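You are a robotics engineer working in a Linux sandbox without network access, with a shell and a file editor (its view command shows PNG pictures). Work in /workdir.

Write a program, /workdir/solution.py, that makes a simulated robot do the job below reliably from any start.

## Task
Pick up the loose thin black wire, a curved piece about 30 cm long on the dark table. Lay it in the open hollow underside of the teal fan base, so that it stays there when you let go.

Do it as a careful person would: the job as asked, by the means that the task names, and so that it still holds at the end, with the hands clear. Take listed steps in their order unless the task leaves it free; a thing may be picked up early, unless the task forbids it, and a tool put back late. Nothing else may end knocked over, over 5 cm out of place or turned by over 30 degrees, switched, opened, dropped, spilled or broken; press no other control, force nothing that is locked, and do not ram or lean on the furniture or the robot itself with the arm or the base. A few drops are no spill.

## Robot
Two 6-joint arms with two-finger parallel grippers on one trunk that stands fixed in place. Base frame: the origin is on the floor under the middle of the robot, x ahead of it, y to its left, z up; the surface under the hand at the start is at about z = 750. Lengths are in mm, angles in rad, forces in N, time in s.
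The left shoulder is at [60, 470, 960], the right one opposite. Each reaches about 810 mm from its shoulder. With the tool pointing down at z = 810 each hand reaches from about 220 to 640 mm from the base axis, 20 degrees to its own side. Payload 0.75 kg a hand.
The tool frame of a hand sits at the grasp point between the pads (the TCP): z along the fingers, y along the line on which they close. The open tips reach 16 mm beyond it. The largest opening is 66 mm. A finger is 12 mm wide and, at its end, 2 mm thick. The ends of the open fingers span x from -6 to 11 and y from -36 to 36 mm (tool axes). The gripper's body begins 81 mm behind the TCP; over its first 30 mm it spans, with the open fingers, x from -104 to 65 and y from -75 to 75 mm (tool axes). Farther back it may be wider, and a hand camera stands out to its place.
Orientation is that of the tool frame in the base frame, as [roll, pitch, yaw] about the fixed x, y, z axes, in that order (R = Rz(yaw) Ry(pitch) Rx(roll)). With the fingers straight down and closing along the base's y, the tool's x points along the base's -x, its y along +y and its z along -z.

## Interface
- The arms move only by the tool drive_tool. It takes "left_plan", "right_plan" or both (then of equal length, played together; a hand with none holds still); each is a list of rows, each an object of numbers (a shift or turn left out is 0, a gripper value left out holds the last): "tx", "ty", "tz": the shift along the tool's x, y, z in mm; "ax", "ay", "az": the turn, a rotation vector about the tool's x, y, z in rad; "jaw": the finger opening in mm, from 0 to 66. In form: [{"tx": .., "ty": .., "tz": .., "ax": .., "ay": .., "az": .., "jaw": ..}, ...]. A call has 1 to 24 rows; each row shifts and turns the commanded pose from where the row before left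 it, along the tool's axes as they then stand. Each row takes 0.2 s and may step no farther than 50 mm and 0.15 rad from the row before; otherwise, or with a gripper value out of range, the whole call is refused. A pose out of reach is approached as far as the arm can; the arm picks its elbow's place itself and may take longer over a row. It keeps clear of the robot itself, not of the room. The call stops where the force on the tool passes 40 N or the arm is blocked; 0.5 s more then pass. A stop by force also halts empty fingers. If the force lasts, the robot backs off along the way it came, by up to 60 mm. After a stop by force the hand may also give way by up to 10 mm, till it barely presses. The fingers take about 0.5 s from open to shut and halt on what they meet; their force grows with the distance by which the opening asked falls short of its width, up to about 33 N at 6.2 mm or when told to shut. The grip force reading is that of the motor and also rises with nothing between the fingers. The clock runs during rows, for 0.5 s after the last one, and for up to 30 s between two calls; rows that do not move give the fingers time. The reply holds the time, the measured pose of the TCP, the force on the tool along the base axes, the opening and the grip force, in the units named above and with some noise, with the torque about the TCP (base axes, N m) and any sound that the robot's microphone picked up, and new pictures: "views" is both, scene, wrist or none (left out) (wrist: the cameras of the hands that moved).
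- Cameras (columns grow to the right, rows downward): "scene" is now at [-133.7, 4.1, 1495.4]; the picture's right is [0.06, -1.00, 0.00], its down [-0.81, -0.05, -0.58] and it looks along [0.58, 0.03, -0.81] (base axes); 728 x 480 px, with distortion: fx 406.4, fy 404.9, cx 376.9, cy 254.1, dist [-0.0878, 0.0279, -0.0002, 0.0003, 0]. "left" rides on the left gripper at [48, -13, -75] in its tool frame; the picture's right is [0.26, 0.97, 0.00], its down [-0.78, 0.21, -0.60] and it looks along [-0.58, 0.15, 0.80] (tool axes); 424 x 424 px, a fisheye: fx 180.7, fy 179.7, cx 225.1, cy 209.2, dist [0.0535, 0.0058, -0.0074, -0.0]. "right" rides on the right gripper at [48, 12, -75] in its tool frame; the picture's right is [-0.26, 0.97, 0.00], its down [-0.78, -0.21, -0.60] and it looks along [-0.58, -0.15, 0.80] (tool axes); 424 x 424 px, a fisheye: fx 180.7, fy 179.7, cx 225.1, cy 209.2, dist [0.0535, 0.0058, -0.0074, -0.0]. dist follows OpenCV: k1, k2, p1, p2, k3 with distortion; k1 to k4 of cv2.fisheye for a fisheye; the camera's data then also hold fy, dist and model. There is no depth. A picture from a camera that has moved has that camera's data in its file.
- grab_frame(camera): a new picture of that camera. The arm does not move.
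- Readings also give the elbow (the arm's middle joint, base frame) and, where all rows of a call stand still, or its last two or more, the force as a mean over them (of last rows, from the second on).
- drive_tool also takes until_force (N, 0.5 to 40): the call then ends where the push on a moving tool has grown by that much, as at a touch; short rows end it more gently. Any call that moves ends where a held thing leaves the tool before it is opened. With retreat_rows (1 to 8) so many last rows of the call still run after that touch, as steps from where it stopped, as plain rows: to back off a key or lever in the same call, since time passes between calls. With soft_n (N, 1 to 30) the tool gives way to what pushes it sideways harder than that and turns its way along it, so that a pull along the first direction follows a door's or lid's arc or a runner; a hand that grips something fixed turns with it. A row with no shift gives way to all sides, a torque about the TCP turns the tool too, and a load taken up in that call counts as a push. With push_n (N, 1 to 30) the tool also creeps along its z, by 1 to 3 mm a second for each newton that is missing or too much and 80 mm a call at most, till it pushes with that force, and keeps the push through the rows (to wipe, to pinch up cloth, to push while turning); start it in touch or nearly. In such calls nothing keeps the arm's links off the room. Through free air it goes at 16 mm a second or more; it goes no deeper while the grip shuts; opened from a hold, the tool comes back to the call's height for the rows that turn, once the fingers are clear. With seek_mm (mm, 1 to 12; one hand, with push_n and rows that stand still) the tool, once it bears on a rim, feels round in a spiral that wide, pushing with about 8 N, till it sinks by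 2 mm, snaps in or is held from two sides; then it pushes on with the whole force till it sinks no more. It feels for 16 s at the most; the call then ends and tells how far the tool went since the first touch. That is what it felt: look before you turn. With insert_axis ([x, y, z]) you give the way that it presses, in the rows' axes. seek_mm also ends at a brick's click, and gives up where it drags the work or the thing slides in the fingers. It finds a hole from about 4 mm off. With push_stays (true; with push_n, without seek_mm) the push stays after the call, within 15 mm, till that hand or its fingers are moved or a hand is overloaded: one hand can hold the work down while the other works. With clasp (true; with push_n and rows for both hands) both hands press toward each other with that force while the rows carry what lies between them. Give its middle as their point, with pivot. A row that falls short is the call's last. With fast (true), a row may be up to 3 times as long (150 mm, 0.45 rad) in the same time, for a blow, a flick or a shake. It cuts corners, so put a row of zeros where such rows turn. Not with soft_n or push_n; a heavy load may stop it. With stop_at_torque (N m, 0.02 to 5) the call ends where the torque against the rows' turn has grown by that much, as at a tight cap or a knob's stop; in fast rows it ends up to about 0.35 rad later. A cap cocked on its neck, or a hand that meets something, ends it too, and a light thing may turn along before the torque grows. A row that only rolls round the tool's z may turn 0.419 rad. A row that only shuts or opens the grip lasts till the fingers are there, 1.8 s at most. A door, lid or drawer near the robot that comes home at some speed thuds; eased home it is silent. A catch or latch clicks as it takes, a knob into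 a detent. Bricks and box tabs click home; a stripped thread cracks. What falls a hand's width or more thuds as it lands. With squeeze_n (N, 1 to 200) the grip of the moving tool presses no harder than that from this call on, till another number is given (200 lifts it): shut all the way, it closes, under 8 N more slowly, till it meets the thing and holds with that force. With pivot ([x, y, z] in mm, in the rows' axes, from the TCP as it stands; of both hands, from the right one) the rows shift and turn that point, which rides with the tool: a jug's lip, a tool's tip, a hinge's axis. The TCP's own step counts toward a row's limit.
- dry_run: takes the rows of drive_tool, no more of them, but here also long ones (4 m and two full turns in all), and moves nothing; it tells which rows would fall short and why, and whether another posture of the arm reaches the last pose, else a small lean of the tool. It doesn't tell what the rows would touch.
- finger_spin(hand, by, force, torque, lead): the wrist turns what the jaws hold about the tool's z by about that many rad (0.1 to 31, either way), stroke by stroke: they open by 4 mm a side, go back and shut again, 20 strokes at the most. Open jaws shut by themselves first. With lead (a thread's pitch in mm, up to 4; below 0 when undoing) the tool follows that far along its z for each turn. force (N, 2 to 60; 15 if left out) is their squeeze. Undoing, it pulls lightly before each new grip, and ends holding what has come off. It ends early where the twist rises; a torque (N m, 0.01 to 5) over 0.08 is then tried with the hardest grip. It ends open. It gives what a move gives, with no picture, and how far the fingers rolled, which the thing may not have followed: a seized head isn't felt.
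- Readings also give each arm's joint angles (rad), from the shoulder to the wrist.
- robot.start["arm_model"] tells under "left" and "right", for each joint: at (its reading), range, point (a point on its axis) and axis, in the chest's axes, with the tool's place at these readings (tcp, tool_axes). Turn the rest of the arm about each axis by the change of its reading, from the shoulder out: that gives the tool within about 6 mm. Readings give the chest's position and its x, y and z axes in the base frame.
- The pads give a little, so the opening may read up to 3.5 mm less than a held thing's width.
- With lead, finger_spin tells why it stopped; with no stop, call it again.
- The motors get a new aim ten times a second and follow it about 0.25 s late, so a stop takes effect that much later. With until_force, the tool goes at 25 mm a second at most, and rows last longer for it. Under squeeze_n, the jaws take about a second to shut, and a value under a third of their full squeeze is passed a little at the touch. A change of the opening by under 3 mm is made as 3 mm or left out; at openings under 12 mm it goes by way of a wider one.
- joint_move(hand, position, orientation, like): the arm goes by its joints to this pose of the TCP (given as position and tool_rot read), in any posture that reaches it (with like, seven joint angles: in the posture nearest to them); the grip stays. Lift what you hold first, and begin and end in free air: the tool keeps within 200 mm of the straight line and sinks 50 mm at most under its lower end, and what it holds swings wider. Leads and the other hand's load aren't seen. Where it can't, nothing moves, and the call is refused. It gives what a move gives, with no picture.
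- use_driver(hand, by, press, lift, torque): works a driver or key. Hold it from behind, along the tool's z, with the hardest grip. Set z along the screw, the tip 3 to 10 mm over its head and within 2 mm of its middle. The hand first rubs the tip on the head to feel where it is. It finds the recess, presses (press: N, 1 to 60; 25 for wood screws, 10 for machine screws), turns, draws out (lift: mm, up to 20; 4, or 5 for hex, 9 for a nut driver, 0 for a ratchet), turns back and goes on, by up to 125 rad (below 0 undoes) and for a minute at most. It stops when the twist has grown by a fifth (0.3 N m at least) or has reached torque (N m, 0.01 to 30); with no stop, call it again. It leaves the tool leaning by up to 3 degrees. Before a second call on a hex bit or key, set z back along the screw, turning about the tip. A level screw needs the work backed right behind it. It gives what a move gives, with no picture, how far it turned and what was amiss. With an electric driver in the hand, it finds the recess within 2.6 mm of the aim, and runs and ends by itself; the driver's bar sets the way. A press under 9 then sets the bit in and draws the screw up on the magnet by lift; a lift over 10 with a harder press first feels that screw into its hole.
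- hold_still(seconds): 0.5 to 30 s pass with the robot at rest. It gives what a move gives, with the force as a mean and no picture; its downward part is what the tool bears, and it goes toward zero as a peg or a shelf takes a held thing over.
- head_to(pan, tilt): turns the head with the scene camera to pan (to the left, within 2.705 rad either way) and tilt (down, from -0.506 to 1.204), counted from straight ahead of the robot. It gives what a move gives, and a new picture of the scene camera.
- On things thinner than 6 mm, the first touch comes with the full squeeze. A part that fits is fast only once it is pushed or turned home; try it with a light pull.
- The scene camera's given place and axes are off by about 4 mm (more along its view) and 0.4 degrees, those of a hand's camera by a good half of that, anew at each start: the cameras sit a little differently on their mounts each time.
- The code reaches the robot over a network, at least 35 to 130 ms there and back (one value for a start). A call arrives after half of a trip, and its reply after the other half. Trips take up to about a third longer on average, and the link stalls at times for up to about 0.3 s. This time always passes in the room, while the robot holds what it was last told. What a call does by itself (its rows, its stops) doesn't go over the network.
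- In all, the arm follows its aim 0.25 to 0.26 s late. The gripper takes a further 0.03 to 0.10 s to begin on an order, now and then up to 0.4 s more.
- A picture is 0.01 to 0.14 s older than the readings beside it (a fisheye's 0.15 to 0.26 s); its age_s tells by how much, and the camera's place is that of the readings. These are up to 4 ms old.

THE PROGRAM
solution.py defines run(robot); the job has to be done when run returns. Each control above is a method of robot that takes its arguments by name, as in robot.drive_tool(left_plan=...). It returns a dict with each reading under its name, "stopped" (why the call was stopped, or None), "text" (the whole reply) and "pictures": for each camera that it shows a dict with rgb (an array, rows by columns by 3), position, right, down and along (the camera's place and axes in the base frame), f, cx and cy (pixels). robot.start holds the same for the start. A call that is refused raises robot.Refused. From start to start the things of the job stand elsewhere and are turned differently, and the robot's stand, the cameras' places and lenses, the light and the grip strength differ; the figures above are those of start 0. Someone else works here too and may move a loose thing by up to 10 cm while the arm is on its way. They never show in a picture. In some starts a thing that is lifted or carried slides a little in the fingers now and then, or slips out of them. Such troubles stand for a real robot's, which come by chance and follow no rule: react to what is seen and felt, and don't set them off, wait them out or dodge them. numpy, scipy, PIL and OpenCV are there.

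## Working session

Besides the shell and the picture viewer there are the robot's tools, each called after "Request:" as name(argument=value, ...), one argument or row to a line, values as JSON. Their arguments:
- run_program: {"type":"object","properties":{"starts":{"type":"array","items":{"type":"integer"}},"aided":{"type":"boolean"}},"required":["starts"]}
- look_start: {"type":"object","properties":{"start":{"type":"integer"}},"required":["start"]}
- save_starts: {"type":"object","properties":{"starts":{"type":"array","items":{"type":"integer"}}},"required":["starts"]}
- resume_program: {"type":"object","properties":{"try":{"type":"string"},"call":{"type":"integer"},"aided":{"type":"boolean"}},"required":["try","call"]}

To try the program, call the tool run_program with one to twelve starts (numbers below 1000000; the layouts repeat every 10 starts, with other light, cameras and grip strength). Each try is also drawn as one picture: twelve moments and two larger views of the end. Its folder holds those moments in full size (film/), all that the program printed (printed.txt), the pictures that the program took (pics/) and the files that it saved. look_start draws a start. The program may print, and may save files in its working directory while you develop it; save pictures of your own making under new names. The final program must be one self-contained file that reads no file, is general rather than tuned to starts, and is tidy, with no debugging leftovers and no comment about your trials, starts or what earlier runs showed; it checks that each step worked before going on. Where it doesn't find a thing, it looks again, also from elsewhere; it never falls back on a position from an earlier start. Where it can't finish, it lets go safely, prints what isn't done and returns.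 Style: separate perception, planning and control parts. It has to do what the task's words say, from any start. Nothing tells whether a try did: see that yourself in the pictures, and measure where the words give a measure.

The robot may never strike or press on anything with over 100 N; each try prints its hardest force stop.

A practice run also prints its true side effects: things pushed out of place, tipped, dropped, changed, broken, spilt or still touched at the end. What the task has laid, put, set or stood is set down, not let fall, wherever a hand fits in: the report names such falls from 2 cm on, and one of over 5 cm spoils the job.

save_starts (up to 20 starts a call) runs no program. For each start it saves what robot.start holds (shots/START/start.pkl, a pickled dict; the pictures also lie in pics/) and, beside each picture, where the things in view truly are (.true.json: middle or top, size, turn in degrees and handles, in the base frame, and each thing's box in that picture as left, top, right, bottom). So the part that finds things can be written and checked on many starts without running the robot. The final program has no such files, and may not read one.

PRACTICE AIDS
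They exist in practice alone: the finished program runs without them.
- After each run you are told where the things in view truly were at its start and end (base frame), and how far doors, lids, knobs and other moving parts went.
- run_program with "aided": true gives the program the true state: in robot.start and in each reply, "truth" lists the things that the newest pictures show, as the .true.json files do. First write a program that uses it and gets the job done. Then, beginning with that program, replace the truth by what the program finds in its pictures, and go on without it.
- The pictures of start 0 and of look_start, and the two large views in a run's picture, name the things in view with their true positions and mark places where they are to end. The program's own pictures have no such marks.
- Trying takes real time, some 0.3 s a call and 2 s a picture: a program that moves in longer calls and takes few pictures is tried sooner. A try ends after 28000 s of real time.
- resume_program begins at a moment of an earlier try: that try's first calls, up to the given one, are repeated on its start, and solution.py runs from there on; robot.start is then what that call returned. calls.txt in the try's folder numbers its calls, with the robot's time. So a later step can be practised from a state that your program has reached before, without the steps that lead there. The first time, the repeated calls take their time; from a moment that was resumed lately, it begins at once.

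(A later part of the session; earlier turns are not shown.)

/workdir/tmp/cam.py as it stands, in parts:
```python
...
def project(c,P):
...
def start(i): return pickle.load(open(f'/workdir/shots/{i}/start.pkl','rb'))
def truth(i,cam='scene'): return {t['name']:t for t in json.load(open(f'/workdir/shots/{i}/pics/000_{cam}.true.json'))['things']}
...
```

View /workdir/tmp/m1.png

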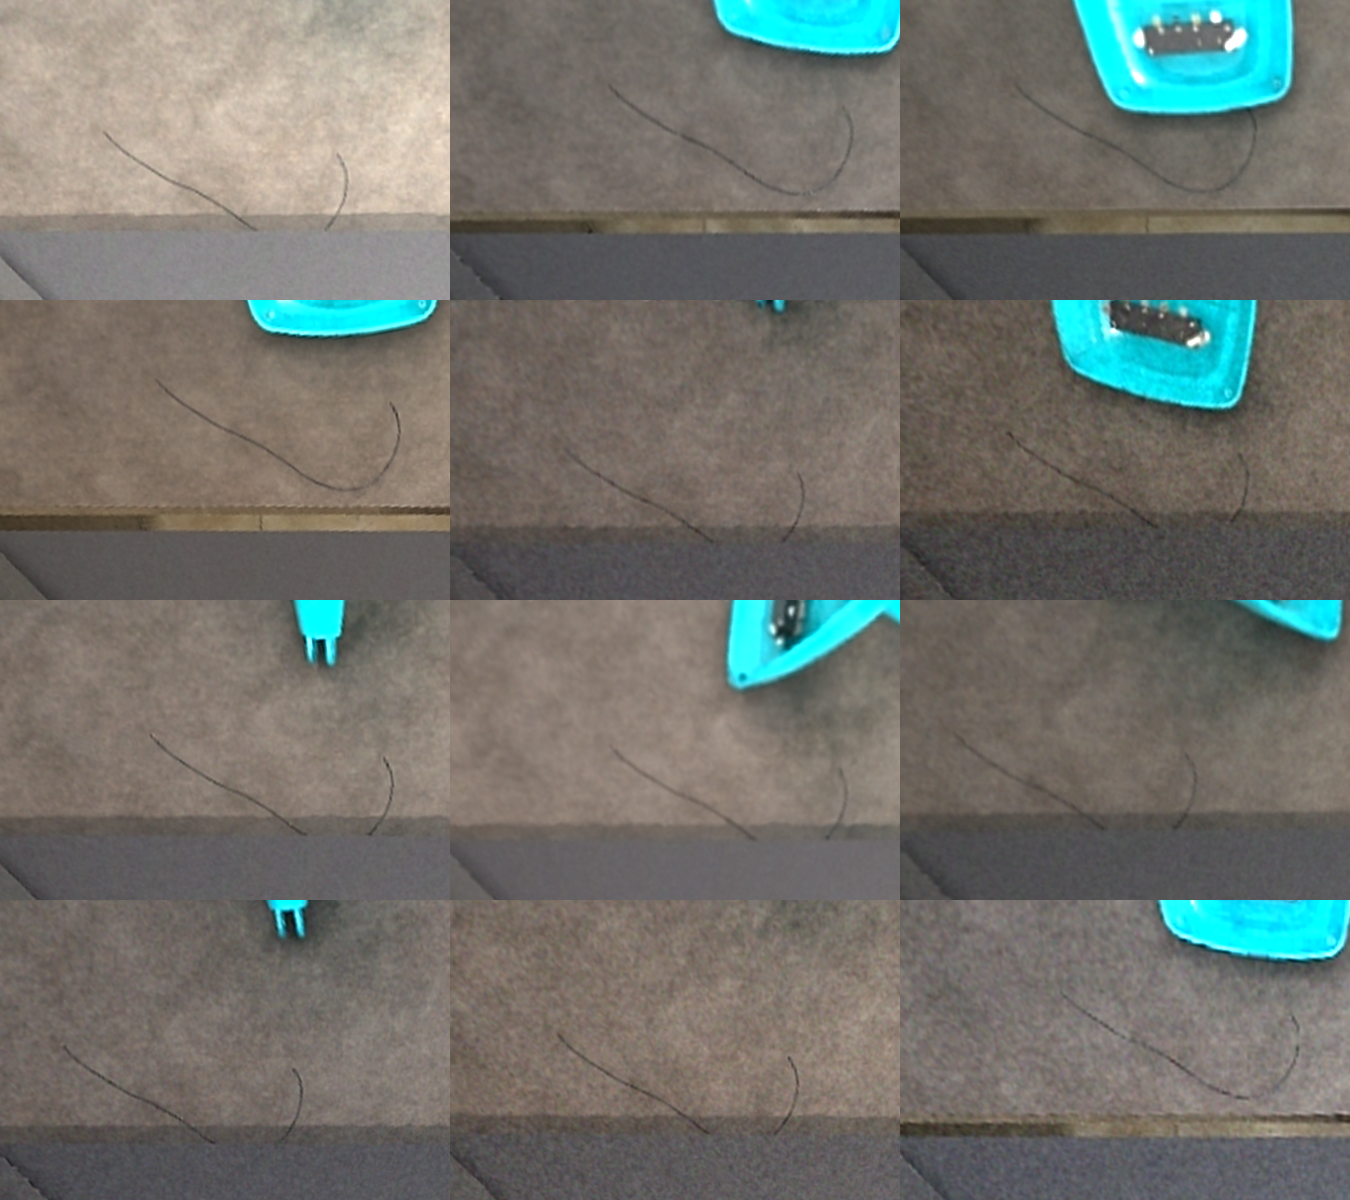

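```bash
cd /workdir; cat > tmp/devlib.py <<'E'
import numpy as np, cv2, pickle
from scipy.spatial.transform import Rotation as Rot
def down(yaw):
    return Rot.from_euler('z',yaw).as_matrix()@np.diag([-1.,1,-1])
class Arm:
    def __init__(s,robot,hand):
        s.r=robot;s.h=hand;s.last=robot.start
    @property
    def p(s): return np.array(s.last[s.h+'_position'],float)
    @property
    def R(s): return Rot.from_euler('xyz',s.last[s.h+'_tool_rot']).as_matrix()
    def drive(s,rows,**k):
        s.last=s.r.drive_tool(**{s.h+'_plan':rows},**k)
        L=s.last;h=s.h
        print(f"t={L['time_s']:.1f} {h} p={L[h+'_position']} r={L[h+'_tool_rot']} F={L[h+'_ft_force']} w={L[h+'_width']} g={L[h+'_grip_force']} stop={L['stopped']}")
        return s.last
    def rows(s,p,R,step=30,turn=0.12,jaw=None):
        p0,R0=s.p,s.R
        rv=Rot.from_matrix(R0.T@R).as_rotvec()
        n=int(max(1,np.ceil(np.linalg.norm(p-p0)/step),np.ceil(np.linalg.norm(rv)/turn)))
        out=[];Rc=R0
        for i in range(n):
            t=Rc.T@(p-p0)/n
            row=dict(tx=t[0],ty=t[1],tz=t[2],ax=rv[0]/n,ay=rv[1]/n,az=rv[2]/n)
            row={a:float(b) for a,b in row.items()}
            if jaw is not None: row['jaw']=jaw
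            out.append(row);Rc=Rc@Rot.from_rotvec(rv/n).as_matrix()
        return out
    def go(s,p,R=None,step=30,turn=0.12,jaw=None,**k):
        R=s.R if R is None else R
        print('go',np.round(p,1),np.round(Rot.from_matrix(R).as_euler('xyz'),3))
        rows=s.rows(np.array(p,float),R,step,turn,jaw)
        while len(rows)>24:
            s.drive(rows[:24]);rows=s.rows(np.array(p,float),R,step,turn,jaw)
        return s.drive(rows,**k)
E
cat tmp/devlib.py > solution.py; cat >> solution.py <<'E'
def run(robot):
    T={t['name']:t for t in robot.start['truth']} if isinstance(robot.start['truth'],list) else robot.start['truth']
    print(T.keys())
    L=Arm(robot,'left');Rr=Arm(robot,'right')
    Rr.go([380,-300,1050],down(0))
    for i in range(3): L.drive([{}])
    c=np.array(T['black wire']['corners'][0])
    g=c+np.array([-62,-105,0])
    yaw=np.radians(60)
    L.go(g+[0,0,150],down(yaw),jaw=30,views='both')
    L.drive([{}]);L.drive([{}])
    L.go(g+[0,0,60],down(yaw),views='both')
    print(L.last['text'])
    L.go(g+[0,0,30],down(yaw),views='wrist')
    L.drive([{'tz':3}]*10,until_force=4,views='both')
    print(L.last['text'])
    L.drive([{}]*2)
    L.drive([{'jaw':0}]*5,push_n=4,views='both')
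    print(L.last['text'])
    L.go(L.p+[0,0,50],step=10,views='both')
    L.go(L.p+[0,0,100],step=20,views='both')
    L.go(L.p+[0,0,100],step=20,views='both')
    print(L.last['text'])
    robot.grab_frame(camera='right')
E
```

```text
(no output)
```

Request:
run_program(
  starts=[3],
  aided=true,
)

```text
start 3: the program ran to its end; ended at 23 s after 16 calls; force stops 0; side effects: black wire is still touched; picture: runs/004_start3/film.png
truly, at the start (base frame, mm): black wire middle [300.0, 183.0, 751.0]; fan base middle [547.0, 140.0, 785.0], turned -176.0 degrees; speed switch middle [460.0, 138.0, 789.0], turned -176.0 degrees
truly, at the end (base frame, mm): black wire middle [296.0, 219.0, 908.0]; fan base middle [547.0, 140.0, 785.0], turned -176.0 degrees; speed switch middle [460.0, 138.0, 789.0], turned -176.0 degrees; switch screw middle [463.0, 89.0, 783.0], turned -176.0 degrees; swing knob middle [666.0, -235.0, 758.0], turned -95.0 degrees; yellow screwdriver middle [624.0, -468.0, 758.0], turned -51.0 degrees; pliers middle [371.0, 592.0, 758.0], turned 0.0 degrees; front cover middle [678.0, -144.0, 765.0], turned -74.0 degrees; capacitor middle [669.0, -492.0, 761.0], turned -14.0 degrees
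pan, tilt: [0.183, 0.833]
stopped in row 7 (left hand): the force on the tool changed by as much as was asked; the commanded pose now lies on the row's line, as far along as the tool got
t=15.0 left p=[303.4, 215.0, 766.7] r=[-3.138, 0.001, -2.094] F=[0.5, 0.9, 1.2] w=29.4 g=0.1 stop=None
t=17.8 left p=[304.6, 213.8, 766.2] r=[-3.131, 0.0, -2.094] F=[-1.6, 2.0, 10.2] w=0.0 g=17.3 stop=None
time_s: 17.8
left_position: [304.6, 213.8, 766.2]
left_tool_rot: [-3.131, 0.0, -2.094]
left_ft_force: [-1.6, 2.0, 10.2]
left_mean force: [-2.71, 3.37, 12.52]
left_ft_torque: [-0.15, 0.05, 0.01]
left_width: 0.0
left_grip_force: 17.3
left_joint angles: [0.81, 0.421, 0.0, 2.098, -0.002, 0.613, 1.857]
left_elbow: [181.9, 341.9, 1210.0]
right_position: [380.8, -300.5, 1045.5]
right_tool_rot: [3.138, -0.019, -3.141]
right_ft_force: [2.2, 2.5, 1.6]
right_mean force: [1.81, 1.51, 1.31]
right_ft_torque: [-0.17, 0.08, -0.02]
right_width: 65.9
right_grip_force: 0.0
right_joint angles: [0.48, 0.023, 0.0, 1.593, 0.012, 1.543, 0.478]
right_elbow: [119.2, -439.0, 1259.0]
left joints allow a turn about the tool's z of: [4.887, -1.222]
chest position: [-0.1, -0.1, 960.1]
chest axes: [[1.0, 0.0, 0.0002], [0.0, 1.0, 0.0], [-0.0002, 0.0, 1.0]]
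head pan, tilt: [0.183, 0.833]
go [304.6 213.8 816.2] [-3.131  0.    -2.094]
t=19.5 left p=[299.5, 219.3, 802.4] r=[3.119, 0.009, -2.094] F=[-1.6, 2.6, -10.3] w=0.0 g=17.3 stop=None
go [299.5 219.3 902.4] [ 3.119  0.009 -2.094]
t=21.1 left p=[298.8, 219.8, 901.2] r=[3.119, 0.011, -2.093] F=[-0.5, 0.3, -9.5] w=0.0 g=17.4 stop=None
go [ 298.8  219.8 1001.2] [ 3.119  0.011 -2.093]
t=22.8 left p=[299.0, 220.0, 1001.2] r=[3.119, 0.011, -2.093] F=[0.6, 0.0, -9.8] w=0.0 g=17.5 stop=None
time_s: 22.8
left_position: [299.0, 220.0, 1001.2]
left_tool_rot: [3.119, 0.011, -2.093]
left_ft_force: [0.6, 0.0, -9.8]
left_ft_torque: [-0.27, -0.24, 0.02]
left_width: 0.0
left_grip_force: 17.5
left_joint angles: [0.81, -0.01, 0.0, 1.782, -0.003, 1.395, 1.859]
left_elbow: [99.0, 429.0, 1261.0]
right_position: [380.8, -300.6, 1045.4]
right_tool_rot: [3.138, -0.021, -3.141]
right_ft_force: [1.2, 1.4, 0.0]
right_ft_torque: [-0.12, 0.06, -0.02]
right_width: 65.9
right_grip_force: 0.1
right_joint angles: [0.478, 0.023, 0.0, 1.593, 0.012, 1.543, 0.478]
right_elbow: [119.1, -439.9, 1259.0]
left joints allow a turn about the tool's z of: [4.887, -1.047]
chest position: [0.0, -0.1, 960.1]
chest axes: [[1.0, 0.0, 0.0], [0.0, 1.0, 0.0], [0.0, 0.0, 1.0]]
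head pan, tilt: [0.183, 0.833]
```

```bash
cd /workdir/runs/004_start3; ls . pics film; grep -E "^(t=|go|stopp|dict)" printed.txt; cat calls.txt | cut -c1-150
```

```text
.:
calls.txt
film
film.png
pics
printed.txt
solution.py

film:
00_0s.png
01_5s.png
02_8s.png
03_8s.png
04_11s.png
05_14s.png
06_18s.png
07_19s.png
08_21s.png
09_21s.png
10_23s.png
11_23s.png

pics:
000_left.json
000_left.png
000_right.json
000_right.png
000_scene.json
000_scene.png
006_left.json
006_left.png
006_scene.json
006_scene.png
009_left.json
009_left.png
009_scene.json
009_scene.png
010_left.json
010_left.png
011_left.json
011_left.png
011_scene.json
011_scene.png
013_left.json
013_left.png
013_scene.json
013_scene.png
014_left.json
014_left.png
014_scene.json
014_scene.png
015_left.json
015_left.png
015_scene.json
015_scene.png
016_left.json
016_left.png
016_scene.json
016_scene.png
017_right.json
017_right.png
dict_keys(['black wire', 'fan base', 'speed switch'])
go [ 380 -300 1050] [3.142 0.    3.142]
t=2.8 right p=[381.5, -299.1, 1045.8] r=[3.14, -0.019, -3.14] F=[16.7, 9.5, 6.5] w=65.9 g=0.1 stop=None
t=3.6 left p=[303.4, 288.5, 1158.7] r=[3.136, -0.005, 3.14] F=[-2.2, 2.1, -4.9] w=65.9 g=0.0 stop=None
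t=4.5 left p=[303.4, 288.5, 1158.7] r=[3.136, -0.005, 3.14] F=[-0.5, 0.1, 0.8] w=65.9 g=0.0 stop=None
t=5.3 left p=[303.3, 288.5, 1158.7] r=[3.136, -0.005, 3.14] F=[0.1, 0.7, 0.3] w=65.9 g=0.1 stop=None
go [303. 216. 901.] [-3.142  0.    -2.094]
t=7.7 left p=[304.6, 215.4, 907.8] r=[-3.133, -0.004, -2.098] F=[2.7, -1.3, 6.5] w=30.1 g=0.1 stop=None
t=8.6 left p=[304.9, 215.2, 906.5] r=[-3.133, -0.003, -2.096] F=[2.0, -0.3, 7.1] w=30.1 g=0.0 stop=None
t=9.4 left p=[304.7, 215.3, 906.2] r=[-3.133, -0.003, -2.096] F=[0.5, -0.7, 5.8] w=30.1 g=0.1 stop=None
go [303. 216. 811.] [-3.142  0.    -2.094]
t=10.8 left p=[303.7, 215.8, 812.5] r=[-3.14, 0.002, -2.094] F=[2.6, -2.4, 6.0] w=30.1 g=0.0 stop=None
go [303. 216. 781.] [-3.142  0.    -2.094]
t=11.9 left p=[303.4, 215.5, 780.4] r=[-3.14, 0.002, -2.094] F=[4.1, -1.9, 6.9] w=30.1 g=0.1 stop=None
t=13.9 left p=[303.5, 214.9, 766.6] r=[-3.138, 0.002, -2.096] F=[0.6, -0.4, 0.5] w=29.4 g=0.1 stop=stopped in row 7 (left hand): the force on the tool changed by as much as was asked; the commanded pose now lies on the row's line, as far along as the tool got
stopped in row 7 (left hand): the force on the tool changed by as much as was asked; the commanded pose now lies on the row's line, as far along as the tool got
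t=15.0 left p=[303.4, 215.0, 766.7] r=[-3.138, 0.001, -2.094] F=[0.5, 0.9, 1.2] w=29.4 g=0.1 stop=None
t=17.8 left p=[304.6, 213.8, 766.2] r=[-3.131, 0.0, -2.094] F=[-1.6, 2.0, 10.2] w=0.0 g=17.3 stop=None
go [304.6 213.8 816.2] [-3.131  0.    -2.094]
t=19.5 left p=[299.5, 219.3, 802.4] r=[3.119, 0.009, -2.094] F=[-1.6, 2.6, -10.3] w=0.0 g=17.3 stop=None
go [299.5 219.3 902.4] [ 3.119  0.009 -2.094]
t=21.1 left p=[298.8, 219.8, 901.2] r=[3.119, 0.011, -2.093] F=[-0.5, 0.3, -9.5] w=0.0 g=17.4 stop=None
go [ 298.8  219.8 1001.2] [ 3.119  0.011 -2.093]
t=22.8 left p=[299.0, 220.0, 1001.2] r=[3.119, 0.011, -2.093] F=[0.6, 0.0, -9.8] w=0.0 g=17.5 stop=None
1 2.8 s drive_tool
2 3.6 s drive_tool
3 4.5 s drive_tool
4 5.3 s drive_tool
5 7.7 s drive_tool
6 8.6 s drive_tool
7 9.4 s drive_tool
8 10.8 s drive_tool
9 11.9 s drive_tool
10 13.9 s drive_tool
11 15.0 s drive_tool
12 17.8 s drive_tool
13 19.5 s drive_tool
14 21.1 s drive_tool
15 22.8 s drive_tool
16 22.9 s grab_frame
```

View /workdir/runs/004_start3/film.png

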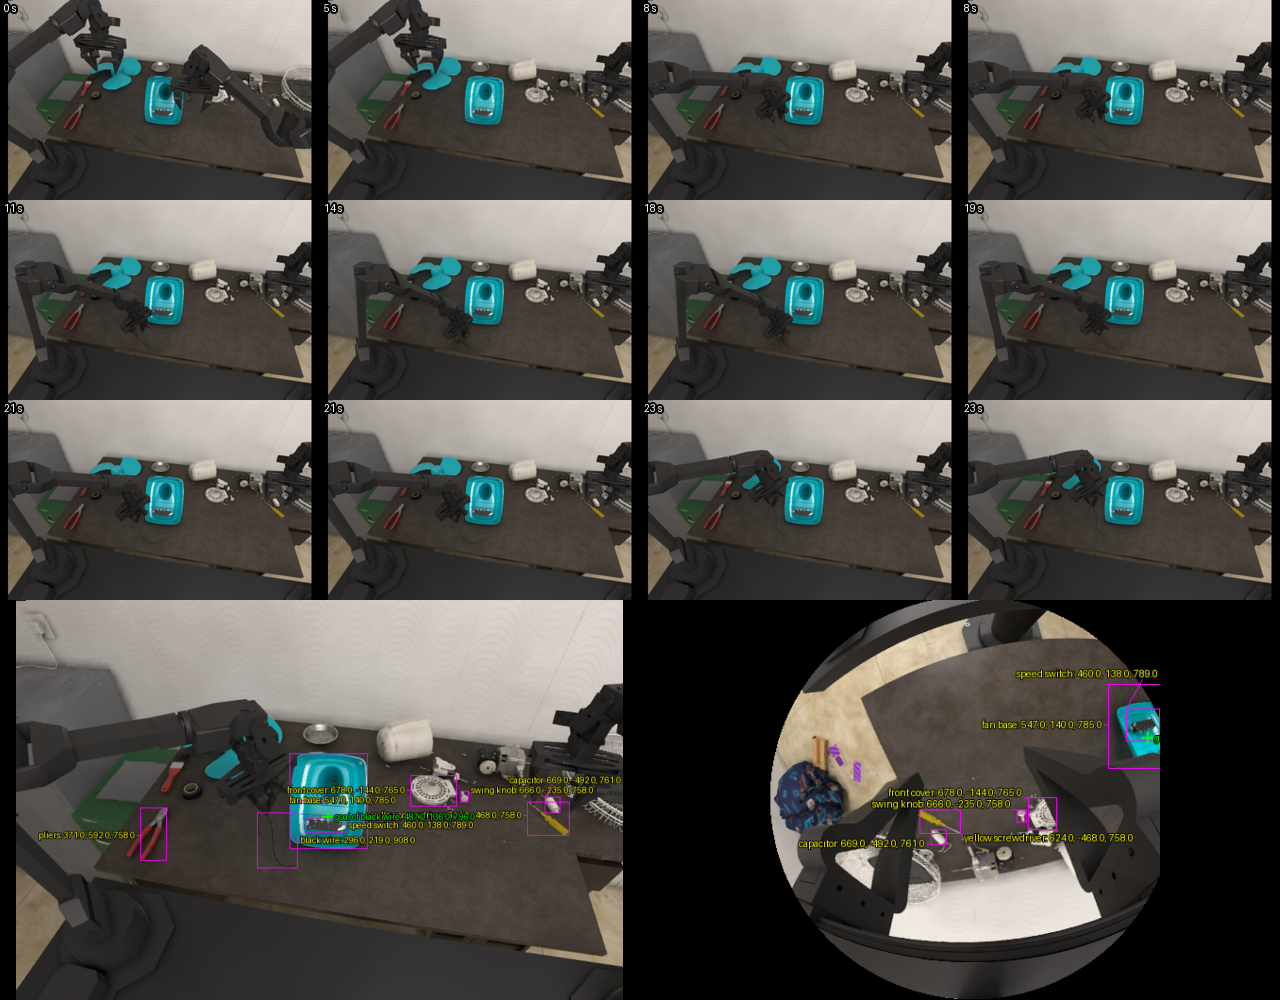

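```bash
cd /workdir; cat > tmp/mont.py <<'E'
import sys,cv2,numpy as np
# usage: mont.py out cols scale files...  (file[:x0,y0,x1,y1])
out,cols,sc=sys.argv[1],int(sys.argv[2]),float(sys.argv[3])
ims=[]
for f in sys.argv[4:]:
    p,_,b=f.partition(':');im=cv2.imread(p)
    if b: x0,y0,x1,y1=map(int,b.split(','));im=im[y0:y1,x0:x1]
    im=(255*(im/255.)**0.7).astype(np.uint8)
    im=cv2.resize(im,None,fx=sc,fy=sc,interpolation=cv2.INTER_CUBIC if sc>1 else cv2.INTER_AREA)
    cv2.putText(im,p.split('/')[-1][:-4],(3,14),0,0.5,(0,255,255),1);ims.append(im)
h=max(i.shape[0] for i in ims);w=max(i.shape[1] for i in ims)
rows=-(-len(ims)//cols);M=np.zeros((rows*h,cols*w,3),np.uint8)
for k,i in enumerate(ims): M[k//cols*h:k//cols*h+i.shape[0],k%cols*w:k%cols*w+i.shape[1]]=i
cv2.imwrite(out,M)
E
P=runs/004_start3/pics; python3 tmp/mont.py tmp/m1.png 4 1 $P/{006,009,011,013,014,015,016}_left.png; python3 tmp/mont.py tmp/m2.png 3 2.2 $P/{014,015,016}_scene.png:220,170,420,380
```

```text
(no output)
```

View /workdir/tmp/m1.png

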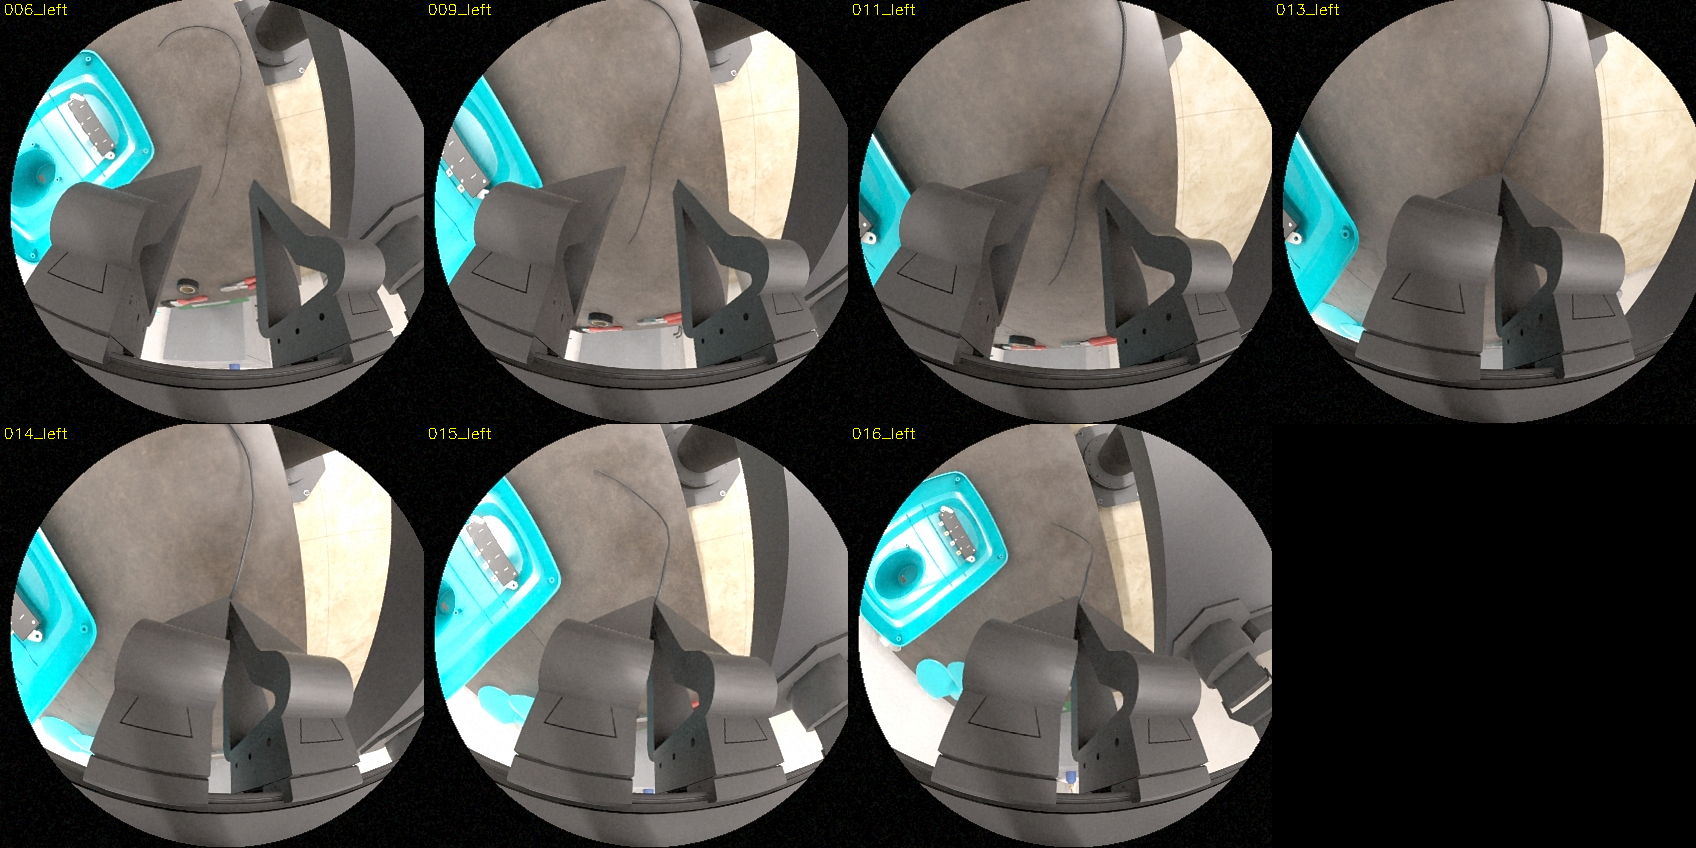

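View /workdir/tmp/m2.png

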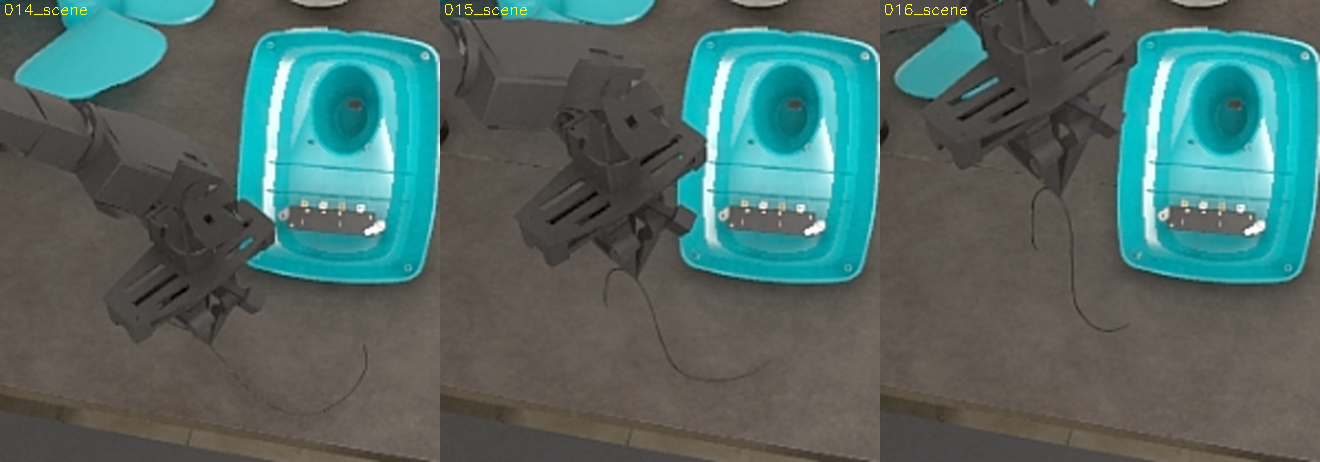

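Request:
save_starts(
  starts=[27,28,37,38,47,48,20,21,22,23,24,25,26,29,57,58,30,34,36,39],
)

```text
shots/27: start.pkl, pics/000_scene.true.json, pics/000_right.true.json, pics/000_left.true.json
shots/28: start.pkl, pics/000_scene.true.json, pics/000_right.true.json, pics/000_left.true.json
shots/37: start.pkl, pics/000_scene.true.json, pics/000_right.true.json, pics/000_left.true.json
shots/38: start.pkl, pics/000_scene.true.json, pics/000_right.true.json, pics/000_left.true.json
shots/47: start.pkl, pics/000_scene.true.json, pics/000_right.true.json, pics/000_left.true.json
shots/48: start.pkl, pics/000_scene.true.json, pics/000_right.true.json, pics/000_left.true.json
shots/20: start.pkl, pics/000_scene.true.json, pics/000_right.true.json, pics/000_left.true.json
shots/21: start.pkl, pics/000_scene.true.json, pics/000_right.true.json, pics/000_left.true.json
shots/22: start.pkl, pics/000_scene.true.json, pics/000_right.true.json, pics/000_left.true.json
shots/23: start.pkl, pics/000_scene.true.json, pics/000_right.true.json, pics/000_left.true.json
shots/24: start.pkl, pics/000_scene.true.json, pics/000_right.true.json, pics/000_left.true.json
shots/25: start.pkl, pics/000_scene.true.json, pics/000_right.true.json, pics/000_left.true.json
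shots/26: start.pkl, pics/000_scene.true.json, pics/000_right.true.json, pics/000_left.true.json
shots/29: start.pkl, pics/000_scene.true.json, pics/000_right.true.json, pics/000_left.true.json
shots/57: start.pkl, pics/000_scene.true.json, pics/000_right.true.json, pics/000_left.true.json
shots/58: start.pkl, pics/000_scene.true.json, pics/000_right.true.json, pics/000_left.true.json
shots/30: start.pkl, pics/000_scene.true.json, pics/000_right.true.json, pics/000_left.true.json
shots/34: start.pkl, pics/000_scene.true.json, pics/000_right.true.json, pics/000_left.true.json
shots/36: start.pkl, pics/000_scene.true.json, pics/000_right.true.json, pics/000_left.true.json
shots/39: start.pkl, pics/000_scene.true.json, pics/000_right.true.json, pics/000_left.true.json
```

```bash
cd /workdir/tmp; python3 -c "import mujoco" ; python3 -c "import numba"; python3 -c "import matplotlib"; which gcc g++ cc; cat > hull.py <<'E'
from cam import *
import os
from scipy import ndimage as ni
def teal(rgb):
    r,g,b=[rgb[...,k].astype(float) for k in range(3)]
    return ((g+b)/2-r)/((g+b)/2+20)
def frame(t):
    y=np.radians(t['yaw']);a=np.radians(44)
    U=np.array([np.cos(y),np.sin(y),0]);V=np.array([-np.sin(y),np.cos(y),0]);W=np.array([0,0,1.])
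    return np.array(t['centre']),np.array([U*np.cos(a)-W*np.sin(a),V,U*np.sin(a)+W*np.cos(a)])
if __name__=='__main__':
    ids=sorted(int(i) for i in os.listdir('../shots'))
    g=np.stack(np.meshgrid(np.arange(-130,131,2.),np.arange(-105,106,2.),np.arange(-100,101,2.),indexing='ij'),-1)
    ims=[]
    for i in [7,17,27,37,47,57,8,18,28,38,48,58]:
        c=start(i)['pictures']['scene'];t=truth(i)['fan base'];o,A=frame(t)
        b=t['box'];cx,cy=(b[0]+b[2])//2,(b[1]+b[3])//2
        s=3.
        im=cv2.resize(c['rgb'][cy-60:cy+60,cx-60:cx+60],None,fx=s,fy=s,interpolation=cv2.INTER_CUBIC)
        P=np.array([[119,95,87.5],[119,-95,87.5],[-119,-95,87.5],[-119,95,87.5]])@A+o
        uv=(project(c,P)-[cx-60,cy-60]+.5)*s
        cv2.polylines(im,[uv.astype(np.int32)],True,(255,0,0),1)
        ims.append(im)
    cv2.imwrite('m1.png',np.vstack([np.hstack(ims[i:i+4]) for i in range(0,12,4)])[...,::-1])
E
python3 hull.py
```

```text
Traceback (most recent call last):
  File "<string>", line 1, in <module>
    import numba
ModuleNotFoundError: No module named 'numba'
Traceback (most recent call last):
  File "<string>", line 1, in <module>
    import matplotlib
ModuleNotFoundError: No module named 'matplotlib'
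which: no gcc in (/usr/local/sbin:/usr/local/bin:/usr/sbin:/usr/bin:/sbin:/bin)
which: no g++ in (/usr/local/sbin:/usr/local/bin:/usr/sbin:/usr/bin:/sbin:/bin)
which: no cc in (/usr/local/sbin:/usr/local/bin:/usr/sbin:/usr/bin:/sbin:/bin)
```

View /workdir/tmp/m1.png

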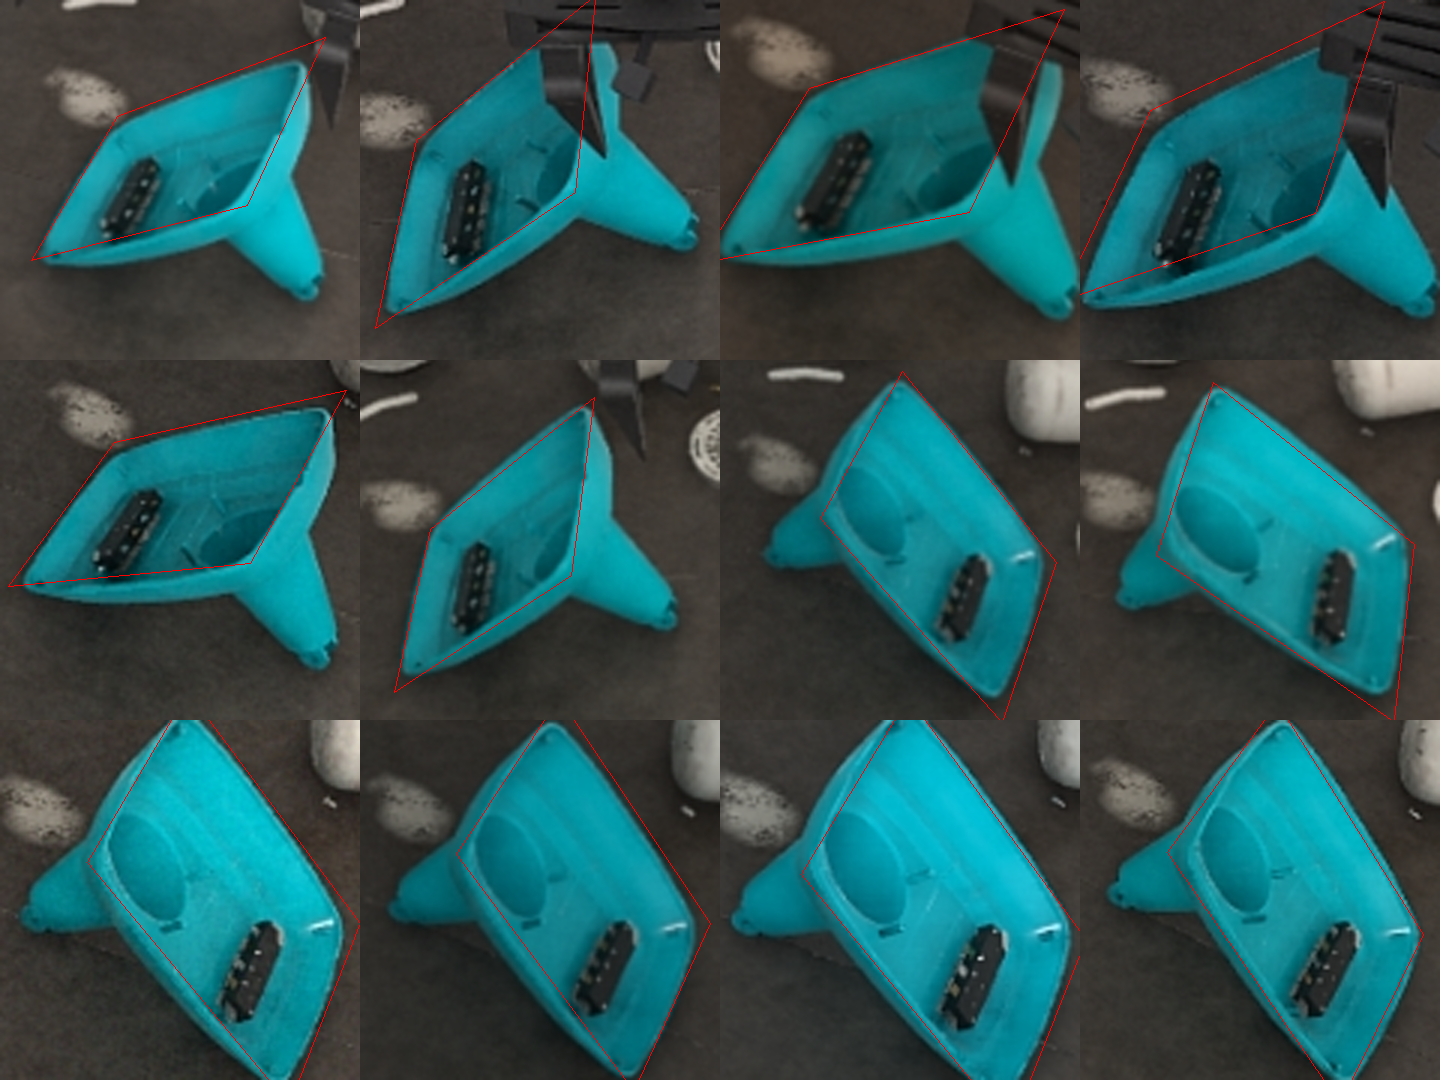

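```bash
cd /workdir/tmp; python3 -c "import mujoco;print(mujoco.__version__)"; cat > fitshape.py <<'E'
from hull import *
from scipy.optimize import least_squares
ids=sorted(int(i) for i in os.listdir('../shots'))
D=[]
for i in ids:
    c=start(i)['pictures']['scene'];t=truth(i)['fan base'];o,A=frame(t)
    m=teal(c['rgb'])>0.3
    lab,n=ni.label(m);b=t['box']
    sub=lab[b[1]:b[3],b[0]:b[2]];k=np.bincount(sub[sub>0]).argmax()
    m=ni.binary_fill_holes(lab==k)
    # occlusion by grippers
    s=start(i);occ=np.zeros(m.shape,np.uint8)
    for h in ('left','right'):
        p=np.array(s[h+'_position'])
        for box in ([[x,y,z] for x in(-20,20) for y in(-55,55) for z in(-25,85)],[[x,y,z] for x in(-75,110) for y in(-90,90) for z in(60,220)]):
            uv=project(c,p+np.array(box));cv2.fillConvexPoly(occ,cv2.convexHull(uv.astype(np.int32)),1)
    cs=max(cv2.findContours(m.astype(np.uint8),cv2.RETR_EXTERNAL,cv2.CHAIN_APPROX_NONE)[0],key=len)[:,0]
    cs=cs[occ[cs[:,1],cs[:,0]]==0]
    if len(cs)>100: D.append((i,c,o,A,cs.astype(float)[::3]))
th=np.linspace(0,2*np.pi,48,endpoint=False)
def ring(a,b,n,x0,z,sl=0):
    c,s=np.cos(th),np.sin(th);r=(np.abs(c)**n+np.abs(s)**n)**(-1/n)
    return np.stack([x0+a*r*c,b*r*s,z+sl*a*r*c],-1)
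def parts(q):
    shell=np.vstack([ring(119,95,q[0],0,87.5),ring(q[1],q[2],q[0],0,q[3]),ring(q[4],q[5],q[6],q[7],q[8],q[9])])
    neck=np.vstack([ring(q[10],q[11],2,q[12],40),ring(q[13],q[14],2,q[15],-65),ring(8,12,2,q[16],-85)])
    return shell,neck
def sd(uv,pts):
    H=uv[cv2.convexHull(uv.astype(np.float32),returnPoints=False)[:,0]]
    e=np.roll(H,-1,0)-H;n=np.stack([e[:,1],-e[:,0]],1);n/=np.linalg.norm(n,axis=1,keepdims=True)+1e-9
    if ((H.mean(0)-H[0])@n[0])>0:n=-n
    return (pts@n.T-(H*n).sum(1)).max(1)
def res1(P,d,off):
    i,c,o,A,cs=d
    return np.min([sd(project(c,p@A+o+off),cs) for p in P],0)+0.5
q=np.array([5,110,85,60,80,60,4,0,40,0,38,28,-45,18,16,-45,-45.])
offs=[np.zeros(3) for d in D]
for it in range(5):
    P=parts(q)
    offs=[least_squares(lambda o:np.r_[res1(P,d,o),o/6],o0,loss='soft_l1',diff_step=None,x_scale=1).x for d,o0 in zip(D,offs)]
    r=least_squares(lambda q:np.concatenate([res1(parts(q),d,o) for d,o in zip(D,offs)]),q,loss='soft_l1',max_nfev=8);q=r.x
    print(np.round(q,2),np.sqrt(np.mean(r.fun**2)),np.median(np.abs(r.fun)))
print(np.round(np.std(offs,0),1),np.round(np.mean(offs,0),1))
ims=[]
for d,off in list(zip(D,offs)):
    i,c,o,A,cs=d
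    if i not in (0,9,2,7,8,57,48,39):continue
    b=truth(i)['fan base']['box'];cx,cy=(b[0]+b[2])//2,(b[1]+b[3])//2;s=3
    im=cv2.resize(c['rgb'][cy-62:cy+62,cx-62:cx+62],None,fx=s,fy=s,interpolation=cv2.INTER_CUBIC)
    for p in parts(q):
        for k in range(3):
            uv=(project(c,p[k*48:k*48+48]@A+o+off)-[cx-62,cy-62]+.5)*s
            cv2.polylines(im,[uv.astype(np.int32)],True,(255,0,0),1)
    ims.append(im)
cv2.imwrite('m1.png',np.vstack([np.hstack(ims[i:i+4]) for i in range(0,8,4)])[...,::-1])
E
time python3 fitshape.py
```

```text
3.10.0
[ 5.3000e+00  1.0915e+02  7.8760e+01  5.5240e+01  8.3410e+01  6.1840e+01
  2.1900e+00 -5.2200e+00  4.2960e+01  7.0000e-02  4.4110e+01  3.6250e+01
 -4.4190e+01  2.3390e+01  1.8930e+01 -4.1610e+01 -3.9050e+01] 0.7640555147982093 0.38936564289602416
[ 5.5300e+00  1.0883e+02  7.8100e+01  5.4300e+01  8.8450e+01  6.0830e+01
  2.2400e+00 -5.1600e+00  4.2690e+01  6.0000e-02  4.5510e+01  3.6580e+01
 -4.5210e+01  2.2660e+01  1.9480e+01 -4.1610e+01 -3.8670e+01] 0.6816976266935698 0.3593518667412354
[ 5.6400e+00  1.0911e+02  7.8510e+01  5.4450e+01  1.0043e+02  6.2480e+01
  2.3900e+00  5.9800e+00  4.3760e+01  6.0000e-02  4.5730e+01  3.6700e+01
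 -4.5710e+01  2.2680e+01  1.9740e+01 -4.1700e+01 -3.9280e+01] 0.6763293165545514 0.3596789627952717
[ 5.7100e+00  1.0941e+02  7.8770e+01  5.4460e+01  9.6370e+01  6.2380e+01
  2.3400e+00  1.4400e+00  4.3310e+01  6.0000e-02  4.5760e+01  3.6790e+01
 -4.5990e+01  2.2850e+01  1.9880e+01 -4.1860e+01 -3.9830e+01] 0.6756809369931001 0.3614354251772056
[ 5.7500e+00  1.0983e+02  7.9210e+01  5.4680e+01  9.6430e+01  6.1860e+01
  2.3800e+00  1.0400e+00  4.2870e+01  6.0000e-02  4.5800e+01  3.6830e+01
 -4.6200e+01  2.2990e+01  1.9990e+01 -4.2030e+01 -4.0300e+01] 0.6755126271895595 0.3623142628646292
[5.2 4.1 5.3] [-11.4  -0.8  14.4]/workdir/tmp/fitshape.py:22: RuntimeWarning: divide by zero encountered in power
  c,s=np.cos(th),np.sin(th);r=(np.abs(c)**n+np.abs(s)**n)**(-1/n)
/workdir/tmp/fitshape.py:23: RuntimeWarning: invalid value encountered in multiply
  return np.stack([x0+a*r*c,b*r*s,z+sl*a*r*c],-1)
/workdir/tmp/fitshape.py:35: RuntimeWarning: invalid value encountered in matmul
  return np.min([sd(project(c,p@A+o+off),cs) for p in P],0)+0.5
/workdir/tmp/fitshape.py:29: RuntimeWarning: overflow encountered in cast
  H=uv[cv2.convexHull(uv.astype(np.float32),returnPoints=False)[:,0]]

real	0m7.877s
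user	0m10.174s
sys	0m0.388s
```

View /workdir/tmp/m1.png

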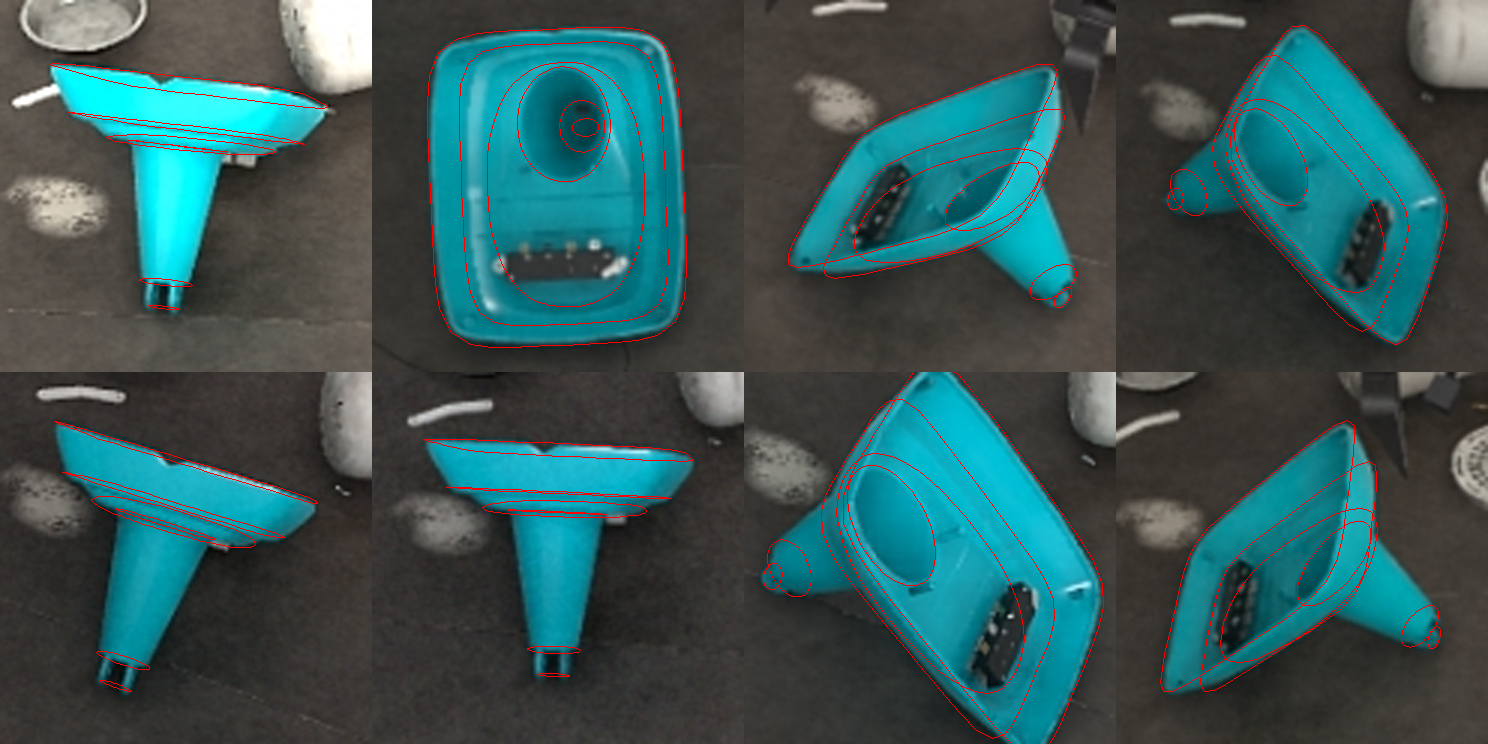

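```bash
cd /workdir; cat tmp/devlib.py > solution.py; cat >> solution.py <<'E'
def run(robot):
    T={t['name']:t for t in robot.start['truth']}
    L=Arm(robot,'left');Rr=Arm(robot,'right')
    Rr.go([380,-400,1050],down(0))
    c=np.array(T['black wire']['corners'][0])
    g=c+np.array([-83,-138,0])
    yaw=np.radians(56)
    L.go(g+[0,0,150],down(yaw),jaw=30,views='both')
    L.go(g+[0,0,60],down(yaw))
    L.go(g+[0,0,30],down(yaw),views='wrist')
    L.drive([{'tz':3}]*10,until_force=4,views='both')
    L.drive([{'jaw':0}]*5,push_n=3,views='wrist')
    L.go(L.p+[10,0,60],step=10,views='both')
    L.go(L.p+[0,0,200],step=20,views='both')
    L.go([260,170,1240],down(0),step=20)
    r=robot.head_to(pan=0.38,tilt=0.5)
    for y in (0,45,90,135,180,-45,-90):
        if y==-45: L.go([260,170,1240],down(np.radians(70)))
        L.go([260,170,1240],down(np.radians(y)))
        L.drive([{}]*5,views='both')
        print([t for t in L.last['truth'] if 'wire' in t['name']])
E
```

```text
(no output)
```

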